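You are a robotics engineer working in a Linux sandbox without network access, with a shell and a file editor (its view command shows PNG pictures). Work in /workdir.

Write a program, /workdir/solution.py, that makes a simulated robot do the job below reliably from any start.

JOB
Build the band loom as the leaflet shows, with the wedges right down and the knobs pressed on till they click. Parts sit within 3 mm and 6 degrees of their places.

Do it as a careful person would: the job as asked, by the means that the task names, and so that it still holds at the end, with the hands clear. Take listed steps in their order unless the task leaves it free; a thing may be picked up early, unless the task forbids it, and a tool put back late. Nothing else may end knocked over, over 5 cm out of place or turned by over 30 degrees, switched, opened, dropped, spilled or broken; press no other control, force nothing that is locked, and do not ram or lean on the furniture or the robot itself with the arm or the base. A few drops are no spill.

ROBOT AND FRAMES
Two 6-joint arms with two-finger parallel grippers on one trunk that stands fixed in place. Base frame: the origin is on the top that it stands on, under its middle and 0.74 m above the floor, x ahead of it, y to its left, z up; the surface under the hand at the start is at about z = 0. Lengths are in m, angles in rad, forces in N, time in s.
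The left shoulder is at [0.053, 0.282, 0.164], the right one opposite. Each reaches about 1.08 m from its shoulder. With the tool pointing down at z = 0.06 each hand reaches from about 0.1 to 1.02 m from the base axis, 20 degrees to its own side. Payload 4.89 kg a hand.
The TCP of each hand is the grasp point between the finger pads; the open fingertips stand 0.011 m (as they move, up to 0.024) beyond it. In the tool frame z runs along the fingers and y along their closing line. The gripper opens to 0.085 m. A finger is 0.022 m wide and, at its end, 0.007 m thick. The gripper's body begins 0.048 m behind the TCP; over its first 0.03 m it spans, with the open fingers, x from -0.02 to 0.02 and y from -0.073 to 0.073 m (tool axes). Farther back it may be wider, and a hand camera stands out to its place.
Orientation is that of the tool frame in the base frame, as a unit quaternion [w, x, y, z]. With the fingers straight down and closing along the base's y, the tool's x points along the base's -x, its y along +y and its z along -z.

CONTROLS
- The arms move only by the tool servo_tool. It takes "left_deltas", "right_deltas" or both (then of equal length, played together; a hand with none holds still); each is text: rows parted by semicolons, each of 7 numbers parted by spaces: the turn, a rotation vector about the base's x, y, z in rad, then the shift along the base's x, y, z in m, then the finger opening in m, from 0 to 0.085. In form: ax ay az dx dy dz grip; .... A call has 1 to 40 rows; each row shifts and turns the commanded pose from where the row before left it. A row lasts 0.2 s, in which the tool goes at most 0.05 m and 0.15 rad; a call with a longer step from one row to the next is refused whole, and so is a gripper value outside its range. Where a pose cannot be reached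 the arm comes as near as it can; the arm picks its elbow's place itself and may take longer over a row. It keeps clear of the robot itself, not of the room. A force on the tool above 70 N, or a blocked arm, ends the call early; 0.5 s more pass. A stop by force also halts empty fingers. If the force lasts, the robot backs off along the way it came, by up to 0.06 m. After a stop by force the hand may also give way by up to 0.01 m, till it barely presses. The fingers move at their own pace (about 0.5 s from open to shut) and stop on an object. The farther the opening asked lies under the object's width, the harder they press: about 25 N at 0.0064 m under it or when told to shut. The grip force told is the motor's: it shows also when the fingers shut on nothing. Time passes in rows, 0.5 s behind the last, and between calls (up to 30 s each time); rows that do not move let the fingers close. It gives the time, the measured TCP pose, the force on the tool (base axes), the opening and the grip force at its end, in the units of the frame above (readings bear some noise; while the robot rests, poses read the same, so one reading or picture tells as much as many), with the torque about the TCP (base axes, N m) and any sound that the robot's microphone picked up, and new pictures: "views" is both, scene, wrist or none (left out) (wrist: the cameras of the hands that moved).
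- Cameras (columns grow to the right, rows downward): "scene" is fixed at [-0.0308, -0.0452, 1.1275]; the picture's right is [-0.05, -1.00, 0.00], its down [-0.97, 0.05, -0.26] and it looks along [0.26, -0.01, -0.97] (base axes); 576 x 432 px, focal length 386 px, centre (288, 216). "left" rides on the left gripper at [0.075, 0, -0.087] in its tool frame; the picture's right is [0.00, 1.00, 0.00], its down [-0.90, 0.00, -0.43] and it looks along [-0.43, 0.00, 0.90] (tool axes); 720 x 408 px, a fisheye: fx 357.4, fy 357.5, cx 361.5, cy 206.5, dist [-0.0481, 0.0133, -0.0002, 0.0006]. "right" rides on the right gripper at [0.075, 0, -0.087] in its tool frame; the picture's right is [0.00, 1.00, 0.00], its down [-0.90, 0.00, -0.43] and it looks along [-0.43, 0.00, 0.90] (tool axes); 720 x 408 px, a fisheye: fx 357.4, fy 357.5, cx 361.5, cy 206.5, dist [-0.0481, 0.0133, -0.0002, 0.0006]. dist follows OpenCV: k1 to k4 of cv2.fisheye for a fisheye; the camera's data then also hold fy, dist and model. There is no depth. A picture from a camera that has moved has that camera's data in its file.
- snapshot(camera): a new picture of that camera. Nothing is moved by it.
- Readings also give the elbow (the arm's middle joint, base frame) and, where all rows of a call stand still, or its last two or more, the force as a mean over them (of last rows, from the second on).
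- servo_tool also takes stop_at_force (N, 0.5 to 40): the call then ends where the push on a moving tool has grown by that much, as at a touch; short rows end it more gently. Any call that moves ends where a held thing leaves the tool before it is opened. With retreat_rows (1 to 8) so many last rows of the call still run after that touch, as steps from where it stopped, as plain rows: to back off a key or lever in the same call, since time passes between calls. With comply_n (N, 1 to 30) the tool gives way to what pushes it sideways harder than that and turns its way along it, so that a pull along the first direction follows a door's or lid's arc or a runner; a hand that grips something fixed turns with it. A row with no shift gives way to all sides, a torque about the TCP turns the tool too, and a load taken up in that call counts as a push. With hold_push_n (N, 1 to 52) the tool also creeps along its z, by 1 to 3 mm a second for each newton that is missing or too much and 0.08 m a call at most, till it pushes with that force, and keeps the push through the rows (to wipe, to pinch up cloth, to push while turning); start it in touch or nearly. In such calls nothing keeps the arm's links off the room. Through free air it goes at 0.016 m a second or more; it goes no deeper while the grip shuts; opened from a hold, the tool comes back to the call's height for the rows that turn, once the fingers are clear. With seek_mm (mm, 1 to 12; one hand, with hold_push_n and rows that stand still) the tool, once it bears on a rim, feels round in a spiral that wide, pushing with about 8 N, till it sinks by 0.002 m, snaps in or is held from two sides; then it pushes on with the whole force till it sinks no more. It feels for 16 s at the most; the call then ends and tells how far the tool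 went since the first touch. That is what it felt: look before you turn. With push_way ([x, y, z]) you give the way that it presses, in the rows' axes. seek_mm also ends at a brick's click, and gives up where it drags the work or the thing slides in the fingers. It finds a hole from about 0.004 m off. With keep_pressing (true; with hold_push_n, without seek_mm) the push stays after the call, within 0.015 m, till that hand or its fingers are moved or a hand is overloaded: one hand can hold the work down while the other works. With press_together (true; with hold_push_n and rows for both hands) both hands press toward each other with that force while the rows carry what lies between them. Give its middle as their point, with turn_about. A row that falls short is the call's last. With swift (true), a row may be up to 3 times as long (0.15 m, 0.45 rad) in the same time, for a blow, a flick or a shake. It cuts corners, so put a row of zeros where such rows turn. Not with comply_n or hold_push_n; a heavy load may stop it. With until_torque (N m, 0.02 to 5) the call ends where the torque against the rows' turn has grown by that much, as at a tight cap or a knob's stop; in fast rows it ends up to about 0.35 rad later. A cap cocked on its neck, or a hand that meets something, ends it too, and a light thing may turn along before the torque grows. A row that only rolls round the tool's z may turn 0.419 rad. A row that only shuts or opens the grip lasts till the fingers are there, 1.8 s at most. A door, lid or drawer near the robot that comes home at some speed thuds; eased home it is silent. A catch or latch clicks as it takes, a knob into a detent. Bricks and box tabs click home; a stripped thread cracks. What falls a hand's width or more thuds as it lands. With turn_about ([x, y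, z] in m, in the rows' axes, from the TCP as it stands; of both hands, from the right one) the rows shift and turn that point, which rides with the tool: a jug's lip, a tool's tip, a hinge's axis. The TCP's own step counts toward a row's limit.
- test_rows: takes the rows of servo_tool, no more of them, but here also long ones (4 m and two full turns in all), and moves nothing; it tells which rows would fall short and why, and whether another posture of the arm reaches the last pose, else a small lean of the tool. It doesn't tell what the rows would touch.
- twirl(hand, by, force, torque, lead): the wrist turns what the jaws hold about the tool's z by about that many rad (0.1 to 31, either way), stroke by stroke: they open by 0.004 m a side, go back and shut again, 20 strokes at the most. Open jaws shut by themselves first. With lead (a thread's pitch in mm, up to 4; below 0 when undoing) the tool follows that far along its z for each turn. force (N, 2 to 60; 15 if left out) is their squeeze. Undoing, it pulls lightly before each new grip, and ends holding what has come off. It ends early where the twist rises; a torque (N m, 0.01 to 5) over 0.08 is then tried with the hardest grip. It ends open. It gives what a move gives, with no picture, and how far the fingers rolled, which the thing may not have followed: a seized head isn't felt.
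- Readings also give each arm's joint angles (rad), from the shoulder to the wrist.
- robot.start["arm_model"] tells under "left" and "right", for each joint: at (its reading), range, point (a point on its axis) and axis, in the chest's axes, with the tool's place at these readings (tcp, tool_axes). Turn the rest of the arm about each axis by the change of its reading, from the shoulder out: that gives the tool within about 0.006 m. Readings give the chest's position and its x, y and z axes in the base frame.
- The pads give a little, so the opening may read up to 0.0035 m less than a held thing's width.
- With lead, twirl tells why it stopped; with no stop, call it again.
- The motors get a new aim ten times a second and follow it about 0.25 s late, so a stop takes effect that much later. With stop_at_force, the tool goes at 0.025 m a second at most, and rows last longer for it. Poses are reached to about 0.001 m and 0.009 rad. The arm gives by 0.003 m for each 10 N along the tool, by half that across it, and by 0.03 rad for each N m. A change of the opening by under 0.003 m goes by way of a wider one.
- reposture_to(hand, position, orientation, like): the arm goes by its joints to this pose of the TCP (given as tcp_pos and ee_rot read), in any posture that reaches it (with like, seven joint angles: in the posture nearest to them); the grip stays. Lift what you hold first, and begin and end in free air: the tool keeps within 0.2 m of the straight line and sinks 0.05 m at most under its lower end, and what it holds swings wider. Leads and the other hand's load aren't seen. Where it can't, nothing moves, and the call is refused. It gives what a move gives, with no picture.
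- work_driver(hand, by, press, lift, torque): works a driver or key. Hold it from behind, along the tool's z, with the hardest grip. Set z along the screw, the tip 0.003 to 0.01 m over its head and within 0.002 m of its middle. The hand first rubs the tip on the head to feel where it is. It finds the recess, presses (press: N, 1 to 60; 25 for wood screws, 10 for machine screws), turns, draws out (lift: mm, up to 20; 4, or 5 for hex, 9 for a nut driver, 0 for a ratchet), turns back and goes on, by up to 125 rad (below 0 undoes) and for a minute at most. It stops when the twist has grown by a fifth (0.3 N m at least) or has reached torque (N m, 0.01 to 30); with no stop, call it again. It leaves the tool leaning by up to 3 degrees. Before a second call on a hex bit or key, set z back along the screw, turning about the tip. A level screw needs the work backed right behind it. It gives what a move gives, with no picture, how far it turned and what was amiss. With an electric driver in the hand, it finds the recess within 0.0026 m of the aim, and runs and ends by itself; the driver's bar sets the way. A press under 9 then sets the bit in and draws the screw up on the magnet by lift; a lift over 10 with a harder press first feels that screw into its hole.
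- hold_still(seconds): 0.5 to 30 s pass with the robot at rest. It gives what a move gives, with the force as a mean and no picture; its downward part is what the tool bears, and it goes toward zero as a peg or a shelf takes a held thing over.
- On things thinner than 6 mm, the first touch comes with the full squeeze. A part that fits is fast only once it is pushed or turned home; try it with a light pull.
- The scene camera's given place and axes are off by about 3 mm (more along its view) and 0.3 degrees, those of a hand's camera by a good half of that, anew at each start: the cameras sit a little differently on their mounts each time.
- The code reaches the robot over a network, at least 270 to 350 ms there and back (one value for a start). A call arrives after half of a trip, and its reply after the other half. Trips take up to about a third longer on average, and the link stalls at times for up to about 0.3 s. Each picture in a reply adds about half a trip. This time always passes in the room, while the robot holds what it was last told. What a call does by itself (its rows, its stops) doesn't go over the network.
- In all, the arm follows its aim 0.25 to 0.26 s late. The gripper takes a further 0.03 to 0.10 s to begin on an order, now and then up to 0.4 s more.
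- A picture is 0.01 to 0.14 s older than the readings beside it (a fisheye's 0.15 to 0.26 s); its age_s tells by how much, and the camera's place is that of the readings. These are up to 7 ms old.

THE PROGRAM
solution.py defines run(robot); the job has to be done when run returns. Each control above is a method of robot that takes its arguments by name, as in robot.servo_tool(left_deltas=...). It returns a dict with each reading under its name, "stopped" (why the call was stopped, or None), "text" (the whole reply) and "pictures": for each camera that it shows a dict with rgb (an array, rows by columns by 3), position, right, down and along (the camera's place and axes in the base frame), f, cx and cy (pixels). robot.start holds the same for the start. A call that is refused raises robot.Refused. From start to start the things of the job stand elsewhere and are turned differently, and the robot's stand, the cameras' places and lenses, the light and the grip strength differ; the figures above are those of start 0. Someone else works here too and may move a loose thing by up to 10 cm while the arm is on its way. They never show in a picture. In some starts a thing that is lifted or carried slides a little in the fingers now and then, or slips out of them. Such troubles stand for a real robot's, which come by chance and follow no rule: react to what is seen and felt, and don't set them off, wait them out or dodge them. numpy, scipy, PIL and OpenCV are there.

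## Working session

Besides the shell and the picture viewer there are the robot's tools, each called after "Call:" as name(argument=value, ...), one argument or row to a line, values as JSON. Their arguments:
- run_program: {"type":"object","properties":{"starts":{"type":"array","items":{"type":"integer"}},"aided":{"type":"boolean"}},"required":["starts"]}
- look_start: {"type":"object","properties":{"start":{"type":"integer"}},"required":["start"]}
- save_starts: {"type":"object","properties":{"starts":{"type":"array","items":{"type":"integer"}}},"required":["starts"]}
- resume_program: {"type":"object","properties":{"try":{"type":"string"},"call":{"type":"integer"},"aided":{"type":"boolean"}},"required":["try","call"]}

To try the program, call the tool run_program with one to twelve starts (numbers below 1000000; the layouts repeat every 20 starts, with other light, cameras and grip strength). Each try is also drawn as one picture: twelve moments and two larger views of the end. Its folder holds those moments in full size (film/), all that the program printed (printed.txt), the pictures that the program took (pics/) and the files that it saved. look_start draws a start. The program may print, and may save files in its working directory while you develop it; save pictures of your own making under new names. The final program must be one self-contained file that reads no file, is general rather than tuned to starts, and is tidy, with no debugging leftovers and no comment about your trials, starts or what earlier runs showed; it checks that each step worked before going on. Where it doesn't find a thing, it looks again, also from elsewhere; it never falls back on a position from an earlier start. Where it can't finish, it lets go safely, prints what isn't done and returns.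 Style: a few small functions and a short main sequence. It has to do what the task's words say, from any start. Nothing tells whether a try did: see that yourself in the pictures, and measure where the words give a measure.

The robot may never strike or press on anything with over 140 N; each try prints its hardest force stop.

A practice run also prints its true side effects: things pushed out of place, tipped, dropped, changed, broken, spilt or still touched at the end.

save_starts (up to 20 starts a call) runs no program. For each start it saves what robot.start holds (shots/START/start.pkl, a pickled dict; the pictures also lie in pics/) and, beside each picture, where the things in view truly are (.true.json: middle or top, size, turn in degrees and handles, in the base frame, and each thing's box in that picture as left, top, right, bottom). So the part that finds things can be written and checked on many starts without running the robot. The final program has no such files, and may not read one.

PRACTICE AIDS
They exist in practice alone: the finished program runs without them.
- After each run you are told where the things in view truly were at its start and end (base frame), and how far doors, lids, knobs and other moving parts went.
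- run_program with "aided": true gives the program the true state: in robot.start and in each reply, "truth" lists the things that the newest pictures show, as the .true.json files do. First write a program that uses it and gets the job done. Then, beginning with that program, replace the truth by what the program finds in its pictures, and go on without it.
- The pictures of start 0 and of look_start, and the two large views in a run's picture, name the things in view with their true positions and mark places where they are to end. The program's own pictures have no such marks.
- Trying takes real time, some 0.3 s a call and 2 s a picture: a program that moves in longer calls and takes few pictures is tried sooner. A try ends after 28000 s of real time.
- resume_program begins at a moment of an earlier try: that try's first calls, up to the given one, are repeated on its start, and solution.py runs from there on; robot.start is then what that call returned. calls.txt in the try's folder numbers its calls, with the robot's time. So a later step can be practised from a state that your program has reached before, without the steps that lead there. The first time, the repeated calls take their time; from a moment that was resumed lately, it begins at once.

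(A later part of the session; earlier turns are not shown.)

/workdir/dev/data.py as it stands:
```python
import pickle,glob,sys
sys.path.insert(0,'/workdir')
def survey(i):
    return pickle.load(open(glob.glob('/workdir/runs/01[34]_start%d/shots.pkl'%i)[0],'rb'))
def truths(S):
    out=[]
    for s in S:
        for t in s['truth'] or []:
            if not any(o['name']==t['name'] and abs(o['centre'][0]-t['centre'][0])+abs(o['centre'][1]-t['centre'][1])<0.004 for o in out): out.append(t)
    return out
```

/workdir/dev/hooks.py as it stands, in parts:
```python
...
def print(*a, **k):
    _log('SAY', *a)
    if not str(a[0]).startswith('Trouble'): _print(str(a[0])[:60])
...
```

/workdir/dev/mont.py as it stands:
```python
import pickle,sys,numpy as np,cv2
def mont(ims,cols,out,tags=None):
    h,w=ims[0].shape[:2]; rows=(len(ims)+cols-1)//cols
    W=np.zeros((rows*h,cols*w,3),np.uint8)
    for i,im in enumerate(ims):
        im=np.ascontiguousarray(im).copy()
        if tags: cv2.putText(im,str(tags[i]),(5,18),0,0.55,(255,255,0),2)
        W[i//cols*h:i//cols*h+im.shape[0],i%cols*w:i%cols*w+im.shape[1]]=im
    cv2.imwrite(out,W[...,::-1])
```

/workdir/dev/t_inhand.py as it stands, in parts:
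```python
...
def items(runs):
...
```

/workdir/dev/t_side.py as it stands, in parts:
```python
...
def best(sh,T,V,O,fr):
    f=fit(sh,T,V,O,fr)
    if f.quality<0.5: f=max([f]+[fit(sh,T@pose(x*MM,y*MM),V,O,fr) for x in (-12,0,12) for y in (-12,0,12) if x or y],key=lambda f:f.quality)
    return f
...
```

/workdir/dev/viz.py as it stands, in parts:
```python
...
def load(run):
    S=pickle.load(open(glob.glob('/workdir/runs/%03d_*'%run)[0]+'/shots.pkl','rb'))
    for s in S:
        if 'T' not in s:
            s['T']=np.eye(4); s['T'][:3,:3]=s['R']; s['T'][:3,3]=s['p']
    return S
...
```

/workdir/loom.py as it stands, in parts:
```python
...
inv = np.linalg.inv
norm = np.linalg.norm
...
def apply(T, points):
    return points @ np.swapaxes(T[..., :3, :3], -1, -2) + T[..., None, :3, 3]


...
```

```bash
cd /workdir; (OMP_NUM_THREADS=1 nohup python dev/t_plan.py $(seq 500 559) > o1.txt 2>&1 &) ; (OMP_NUM_THREADS=1 nohup python dev/t_plan.py $(seq 560 619) > o2.txt 2>&1 &)
cat > dev/t_end.py <<'E'
"""stdin lines: start, then x y yaw (mm, deg) of base, 2 sides, 4 wedges, heddle, 2 beams, shuttle, 2 knobs (heights are checked by eye)"""
import sys,numpy as np
H=dict(side=[(x,0) for x in(-72.6,72.6)],wedge=[(x,y) for x in(-84,84) for y in(-34,34)],heddle=[(0,0)],beam=[(8,-92),(8,92)],shuttle=[(0,-62)],knob=[(92.7,-92),(92.7,92)])
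N='side side wedge wedge wedge wedge heddle beam beam shuttle knob knob'.split()
for l in sys.stdin:
    s,*v=l.replace(',',' ').split(); A=np.array(v,float).reshape(13,3); best=None
    for yaw in A[0,2]+np.linspace(-.5,.5,11):
        c,n=np.cos(np.radians(yaw)),np.sin(np.radians(yaw)); P=(A[1:,:2]-A[0,:2])@[[c,-n],[n,c]]
        e=np.array([np.linalg.norm(np.array(H[k])-p,axis=1).min() for k,p in zip(N,P)])
        if best is None or (e[:6]**2).sum()<(best[:6]**2).sum(): best=e
    a=[abs((y-A[0,2]-90*(k in('beam','knob'))+90)%180-90) for k,y in zip(N,A[1:,2])]
    print(s,'worst %.1f mm (%s), %d deg'%(best.max(),N[best.argmax()],max(a)))
E
python dev/t_end.py <<'E'
310 272 62 -171,345 74 -171,200 50 -170,361 42 9,195 15 9,184 82 10,350 109 9,272 62 9,279 -30 -81,251 151 -80,263 123 -171,167 137 -80,196 -43 -81
311 262 -24 172,190 -15 -8,335 -34 -9,341 -69 -8,174 -46 -8,183 21 -7,351 -2 -8,263 -24 -8,241 -115 -98,269 67 -98,272 37 -8,157 -104 -98,185 78 82
312 280 59 -9,352 49 -9,208 71 -9,202 105 172,368 80 171,358 13 171,191 38 171,281 59 -9,274 -32 81,301 150 81,271 -1 171,385 137 -99,357 -45 81
313 298 -40 -28,233 -6 152,363 -74 -28,239 29 -28,208 -31 -28,388 -50 -29,356 -110 -28,298 -41 -28,262 -125 62,348 37 62,269 -96 152,423 -3 62,336 -165 62
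315 261 13 -90,262 86 91,262 -60 -89,228 97 -90,295 98 -90,296 -71 -90,228 -72 -89,262 12 90,354 5 0,170 5 1,200 13 -90,171 -79 1,354 -80 -180
316 259 -8 173,332 -16 173,187 1 174,171 -31 173,179 36 174,347 16 173,339 -52 174,260 -7 -7,242 -98 -96,263 86 -97,266 55 -7,178 95 83,158 -88 84
317 294 99 -90,294 172 90,295 26 90,261 15 -89,328 15 -90,328 183 -90,260 183 -90,295 99 -89,203 91 1,386 90 0,233 98 -89,204 6 -179,387 5 -180
318 249 97 -177,322 102 -176,176 93 3,167 59 3,163 127 3,335 68 4,331 136 3,249 97 3,246 4 -87,235 189 -87,247 159 4,151 184 93,162 -1 -87
319 260 -39 95,254 33 94,266 -113 95,301 -121 -85,233 -126 -85,220 42 -86,288 47 -86,260 -39 -85,352 -24 -175,168 -40 -175,322 -34 95,345 61 5,162 44 5
E
sleep 560; cat o1.txt o2.txt | wc -l
```

```text
310 worst 1.8 mm (beam), 1 deg
311 worst 2.9 mm (knob), 1 deg
312 worst 1.4 mm (beam), 1 deg
313 worst 1.2 mm (shuttle), 1 deg
315 worst 2.0 mm (knob), 1 deg
316 worst 2.1 mm (knob), 1 deg
317 worst 1.8 mm (knob), 1 deg
318 worst 1.5 mm (shuttle), 1 deg
319 worst 2.4 mm (knob), 1 deg
52
```

```bash
cd /workdir; sleep 570; cat o1.txt o2.txt | wc -l; cat o1.txt o2.txt | grep -E "Trouble|Not done|Error|WALL|NUDGE|NEAR [a-z]+ [a-z]+ [0-7][0-9] " | sed -E 's/\^[0-9]+//g; s/(<[^>]*>)( \1)+/\1+/g; s/ calls.*//' | cut -c1-330
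```

```text
88
TypeError: costs_at() missing 1 required positional argument: 'terrain'
```

```bash
cd /workdir; cat o1.txt o2.txt | grep -A2 TypeError | tail -1 | sed -E 's/\^[0-9]+//g' | cut -c1-300; cat > dev/t_cen.py <<'E'
"""measured and true lengthwise shifts of the knobs at each inspection"""
from viz import *
import re
R=[]
for d in sorted(sum([glob.glob('/workdir/runs/%03d_*'%int(r)) for r in sys.argv[1:]],[])):
    if not os.path.exists(d+'/dump.pkl'): continue
    D=pickle.load(open(d+'/dump.pkl','rb')); V=D['views']; seq={-1:[],1:[]}; beam={}
    for f in D['fits']:
        if f['shape']=='loom': B=f['result'][0]
        if f['who']=='sits' and len(f['views'])>1 and f['shape'] in('knob','beam'):
            side=int(np.sign((inv(B)@f['T'])[1,3])); m=(inv(f['T'])@f['result'][0])[0,3]*1000
            if f['shape']=='beam': beam[side]=m; continue
            tt=max((V[i]['truth'] or [] for i in f['views']),key=len)
            P={n:apply(inv(B),np.array([t['centre'] for t in tt if t['name'] in n]).reshape(-1,3))*1000 for n in(('loom base','loom side','loom wedge'),('loom beam',),('beam knob',))}
            a,b,k=P.values()
            if len(a)!=7 or len(b)!=2 or len(k)!=2: continue
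            w=a[np.abs(a[:,2]-49)<2]; w=w-w.mean(0); nom=np.sign(w[:,:2])*[84,34]; th=(nom[:,0]*w[:,1]-nom[:,1]*w[:,0]).sum()/(nom**2).sum()
            t=(b[np.argmax(side*b[:,1]),0]-8+k[np.argmax(side*k[:,1]),0]-92.7)/2-a[:,0].mean()+th*92*side
            if abs(m)<6 and abs(t)<6: seq[side].append((m,beam.get(side,0),t))
    for s,L in seq.items():
        for i,r in enumerate(L): R.append((*r,i,s,*(L[i+1][::2] if i+1<len(L) else (np.nan,np.nan))))
R=np.array(R); m,b,t,i,s,m2,t2=R.T
print('n',len(R),'knob-true %.2f sd %.2f; beam-true %.2f sd %.2f; mean-true sd %.2f'%((m-t).mean(),(m-t).std(),(b-t).mean(),(b-t).std(),((m+b)/2-t).std()))
print('true range',np.percentile(t,[0,2,10,50,90,98,100]).round(1),'final',np.percentile(t[np.isnan(t2)],[0,2,10,50,90,98,100]).round(1))
c=(np.abs(m)>np.where(i==0,1.4,2))&~np.isnan(t2)
for sd in(-1,1):
    k=c&(s==sd); print('side',sd,k.sum(),'after (signed like before): measured',np.sort((m2*np.sign(m))[k]).round(1),'true mean %.2f sd %.2f'%((t2*np.sign(m))[k].mean(),(t2*np.sign(m))[k].std()))
k=~c&~np.isnan(t2); print('untouched: change sd',[(m2-m)[k&(s==sd)].std().round(2) for sd in(-1,1)])
E
OMP_NUM_THREADS=1 python dev/t_cen.py 27 28 29 30 31 32 35 36
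```

```text
568 L8 w282 site 4,45,32 Rkn* Rba Rsi/20 Rsi/20 Rwe Rwe Rwe Rwe Rbe/20 Rbe/20* Rbe* Rbe* | 106 calls 910 rows 20s
n 246 knob-true 0.19 sd 0.54; beam-true -0.13 sd 1.79; mean-true sd 0.99
true range [-2.9 -2.7 -2.1 -0.1  1.9  2.9  3.8] final [-2.6 -2.2 -1.4 -0.2  1.   1.6  2.3]
side -1 36 after (signed like before): measured [-2.  -1.2 -1.2 -0.9 -0.8 -0.8 -0.6 -0.5 -0.2 -0.2 -0.2 -0.2 -0.   0.1
  0.1  0.1  0.3  0.3  0.4  0.5  0.6  0.6  0.6  0.7  0.7  0.8  0.9  0.9
  0.9  1.   1.   1.4  1.4  1.5  1.5  2.3] true mean 0.32 sd 0.86
side 1 39 after (signed like before): measured [-1.6 -1.2 -0.9 -0.8 -0.8 -0.8 -0.7 -0.7 -0.6 -0.6 -0.4 -0.4 -0.3 -0.3
 -0.3 -0.2 -0.2 -0.1 -0.   0.1  0.1  0.1  0.2  0.3  0.3  0.4  0.5  0.5
  0.6  0.6  0.7  0.7  0.8  0.8  1.2  1.3  1.4  1.6  1.8] true mean 0.04 sd 0.76
untouched: change sd [np.float64(0.64), np.float64(0.85)]
```

```bash
cd /workdir; pgrep -fa t_plan; grep -c . o1.txt o2.txt; grep -E "Trouble|Not done|Error" o1.txt o2.txt | head; cat dev/t_plan.py
```

```text
o1.txt:59
o2.txt:59
o1.txt:TypeError: costs_at() missing 1 required positional argument: 'terrain'
o2.txt:TypeError: costs_at() missing 1 required positional argument: 'terrain'
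from t_lay import *
import time,traceback
class Fake:
    def __init__(s,i):
        s.start=pickle.load(open(f'/workdir/shots/{i}/start.pkl','rb')); s.T={h:parked(h) for h in HANDS}; s.calls=0; s.rows=0
        s.start.update(s.reply('left',0.085)); s.start.update(s.reply('right',0.085))
    def reply(s,h,w): return {h+'_tcp_pos':s.T[h][:3,3],h+'_ee_rot':np.roll(Rotation.from_matrix(s.T[h][:3,:3]).as_quat(),1),h+'_width':w,'stopped':None,'text':'snap'}
    def servo_tool(s,stop_at_force=None,hold_push_n=None,push_way=None,**k):
        (key,txt),=k.items(); h=key.split('_')[0]; R=np.array([[float(v) for v in r.split()] for r in txt.split(';')]); assert len(R)<=40
        assert norm(R[:,3:6],axis=1).max()<=0.05 and norm(R[:,:3],axis=1).max()<=0.15
        s.calls+=1; s.rows+=len(R)
        for r in R: s.T[h]=moved(s.T[h],r[:6])
        return s.reply(h,R[-1,6] or getattr(s.b.arms[h].grasp,'width',0))
EV=[]; SEED=[0]
def explore(b):
    b.arms['left'].robot.b=b; tt=all_truth(I); P=[t for t in map(truth_pose,tt) if t]
    for th in b.things:
        k=next((k for k,(s,T) in enumerate(P) if s is th.shape),None)
        if k is not None: th.pose=P.pop(k)[1]; th.seen=True
    for th in b.things:
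        if th.pose is None:
            if th.shape is RACK:
                H=b.all(HEDDLE)[0].pose; th.pose=min([pose(*H[:2,3],0,heading(H)+k)@pose(y=-.0325) for k in (0,np.pi)],key=lambda T:norm((T@pose(y=-.0375))[:2,3]-np.mean([w.pose[:2,3] for w in b.all(WEDGE)],0)))
            else: th.pose=pose(*b.all(BEAM)[0].pose[:2,3],0,heading(b.all(BEAM)[0].pose)); th.pose=pose(y=min(t.pose[1,3] for t in b.all(BEAM))-th.pose[1,3])@th.pose@pose(x=0.0)
    x,y=np.indices(CELLS)*CELL+CORNER[:,None,None]; b.fixed[:]=0
    for t in tt:
        if 'leaflet' in t['name']:
            a=t['yaw']*DEG+np.pi/2; u=(x-t['centre'][0])*np.cos(a)+(y-t['centre'][1])*np.sin(a)+0.0965+0.010; v=-(x-t['centre'][0])*np.sin(a)+(y-t['centre'][1])*np.cos(a)
            b.fixed=np.maximum(b.fixed,np.clip(u*1.45,0,0.27)*(abs(v)<0.25)).astype(np.float32)
            if t['name']=='loom leaflet': b.fixed[x>t['centre'][0]+0.1]=0.8
        elif truth_pose(t) is None: b.clutter[np.hypot(x-t['centre'][0],y-t['centre'][1])<0.02]=0.125
    b.fixed[np.hypot(x,y)<0.05]=0.1; b.fixed[np.hypot(x-0.06,abs(y)-0.42)<0.08]=0.1
    b.wall=[t['centre'][1] for t in tt if t['name']=='yarn peg'][0]-1.06+0.004; b.fixed[y<b.wall]=0.1
    b.clutter[(y>0.68)|(y<-0.92)|(x<0)]=0.125
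    if SEED[0]:
        rng=np.random.default_rng(SEED[0]); cand=[b.base]*2+b.all(SIDE)+b.all(KNOB)+[t for t in b.all(SHUTTLE) if t.pose[2,3]<0.005]
        th=cand[rng.integers(len(cand))]; ter=b.terrain(th)
        for _ in range(200*(rng.random()<0.8)):
            a=rng.uniform(0,7); r=rng.uniform(0.02,0.1); c=th.pose[:3,3]*[1,1,0]; T=pose(r*np.cos(a),r*np.sin(a))@pose(*c,rng.uniform(-.3,.3))@pose(*-c)@th.pose
            if ter.lifts(apply(T,th.shape.outline)*[1,1,0])[2]<=0: th.pose=T; EV.append('moved %s to %d,%d '%(NAMES[th.shape],*T[:2,3]*1000)); break
    b.explored=True; global B,START; B=b; START=b.solids()
Bench.explore=explore; Bench.refit=lambda *a,**k:True; Arm.view=lambda s:None; loom.look_in_hand=lambda *a:None; loom.yarn_shift=lambda *a:0; loom.fit=lambda s,T,*a:Fit(T,1,1)
Bench.look_again=lambda b,t,T:setattr(t,'seen',True); loom.stand_on_table=lambda b:(b.arm.push(-8*MM*UP,2*MM),None)[1]; Fake.Refused=KeyError
def wrap(name,after):
    f=getattr(loom,name)
    def g(*a,**k):
        r=f(*a,**k); after(r,*a,**k); return r
    setattr(loom,name,g)
TR=[]
def on_route(r,hand,start,goal,hull,terrain,low):
    c=links_of(hand,np.array(r))[0][:,3:,1].min()-terrain.wall
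    if c<0.062: EV.append('[WALL %d]'%(c*1000))
    if low:
        Q=[start,*r]; Q=np.array([moved(a,twist_between(a,b)*k/4) for a,b in zip(Q,Q[1:]) for k in range(4)]); pts=apply(Q,apply(B.arm.offset,low.edges[::3,:3]))
        for who,L in (('own',links_of(hand,Q)[0]),('other',links_of(OTHER[hand],parked(OTHER[hand])[None])[0])):
            ax=np.concatenate([np.linspace(L[:,0],L[:,2],5,axis=1),np.linspace(L[:,2],L[:,3],5,axis=1),L[:,4:13]],1); g=gap(pts,ax)
            if g.min()<0.1: EV.append('[NEAR %s %s %d (%d) at %d/%d z%d]'%(who,NAMES[low],g.min()*1000,g[0]*1000,g.argmin(),len(g),pts[g.argmin(),:,2].max()*1000))
        P=np.array(r); z=apply(P,hull)[...,2].min(1); EV.append('^%d'%(z.max()*1000)); TR.append(P[:,:3,3])
wrap('route',on_route)
_rt=loom.route
def rt(*a):
    try: return _rt(*a)
    except OutOfReach:
        pickle.dump((*a[:5],NAMES.get(a[5])),open('/tmp/noway%d.pkl'%I,'wb')); raise
loom.route=rt
wrap('pick',lambda r,b,t,p:EV.append(' %s%s%s'%(p.hand[0].upper(),NAMES[t.shape][:2],'' if b.arm.tool[2,2]<-0.99 else '/%d'%(np.arccos(-b.arm.tool[2,2])/DEG))))
wrap('put_aside',lambda r,b,t:(EV.append('*'),ASIDE.append((t.shape,t.pose))))
wrap('choose_site',lambda r,base,*a:EV.append('site %d,%d,%d'%(*(r-base)[:2,3]*1000,wrapped(heading(r)-heading(base))/DEG)))
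wrap('nudge',lambda r,b,t:(EV.append(' NUDGE'),setattr(t,'seen',True)))
ims=[]
def _ins(b):
    for t in b.mounted(): t.pose=b.base.pose@t.place.home; t.shift=0 if getattr(b,'insp',0) else 0.002
    b.insp=1
_ins=loom.inspect=_ins
import os
if os.environ.get('V'): wrap('plan_move',lambda r,s,*a:EV.append('(%.1f)'%r.cost))
_pa=loom.put_aside
def pa(*a):
    if a[1].moves>2:
        b,t=a; filled=[o.place for o in b.things]
        for p in sum(STEPS,[]):
            if p.shape is t.shape and p not in filled:
                print('into',np.round((b.site@p.home)[:3,3],2),np.round(costs_into(p,b.site[None],b.terrain(t))[0],1).tolist(),np.round(costs_into(p,b.site[None],b.terrain(b.base,*[o for o in b.things if o.place or o.shape is KNOB]))[0],1).tolist())
                for o in b.things:
                    if o is not t and (o.place or o is b.base):
                        c=costs_into(p,b.site[None],b.terrain(*[q for q in b.things if q is not o and (q.place or q is b.base or q is t)]))[0]
                        print(NAMES[o.shape],np.round((inv(b.site)@o.pose)[:3,3],3),np.round(c[1],1))
        print('at',np.round(t.pose[:3,3],3),np.round(costs_at(t.shape,t.pose[None],b.terrain(t))[0],1).tolist())
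        raise RuntimeError('loop')
    return _pa(*a)
loom.put_aside=pa
def shape_on(im,s,T,col):
    cv2.polylines(im,[cv2.convexHull(np.array([px(p) for p in apply(T,s.outline)]))],True,col,1)
def drift(r,b,places):
    if SEED[0] and places[0].shape in (SIDE,KNOB) and b.focus.place:
        rng=np.random.default_rng(SEED[0]+len(b.mounted())); b.move(b.base,b.base.pose@pose(-np.sign(b.focus.place.home[0,3])*rng.uniform(0,0.007 if places[0].shape is SIDE else 0.003),rng.normal()*0.001,0,rng.normal()*0.01))
wrap('mount',drift)
loom.print=lambda s:EV.append(' <%s>'%s[:60])
for N in map(int,sys.argv[1:]):
    I=N%20; SEED[0]=N*(N>=20); loom.RANDOM=np.random.default_rng(N)
    EV.clear(); TR.clear(); ASIDE=[]; F=Fake(I); t=time.time()
    try: loom.run(F)
    except Exception: print(traceback.format_exc()[-300:])
    print(N,'L%d'%I,'w%d'%(1000*min(off_feet((B.base.pose@w.home)[:3,3]) for w in STEPS[1])),''.join(EV),'| %d calls %d rows %.0fs'%(F.calls,F.rows,time.time()-t),flush=True)
    im=canvas()
    for s,T in START: shape_on(im,s,T,(0,150,0))
    for t_ in all_truth(I):
        if truth_pose(t_) is None: rect(im,t_,(0,0,255))
    for s,T in ASIDE: shape_on(im,s,T,(255,0,255))
    shape_on(im,SITE,B.base.pose,(255,0,0)); cv2.circle(im,px(apply(B.base.pose,np.array([[0.12,0,0]]))[0]),3,(255,0,0),-1)
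    cv2.putText(im,str(I),(2,14),0,0.5,(0,0,0)); cv2.imwrite('/tmp/plan%d.png'%I,im[...,::-1])
```

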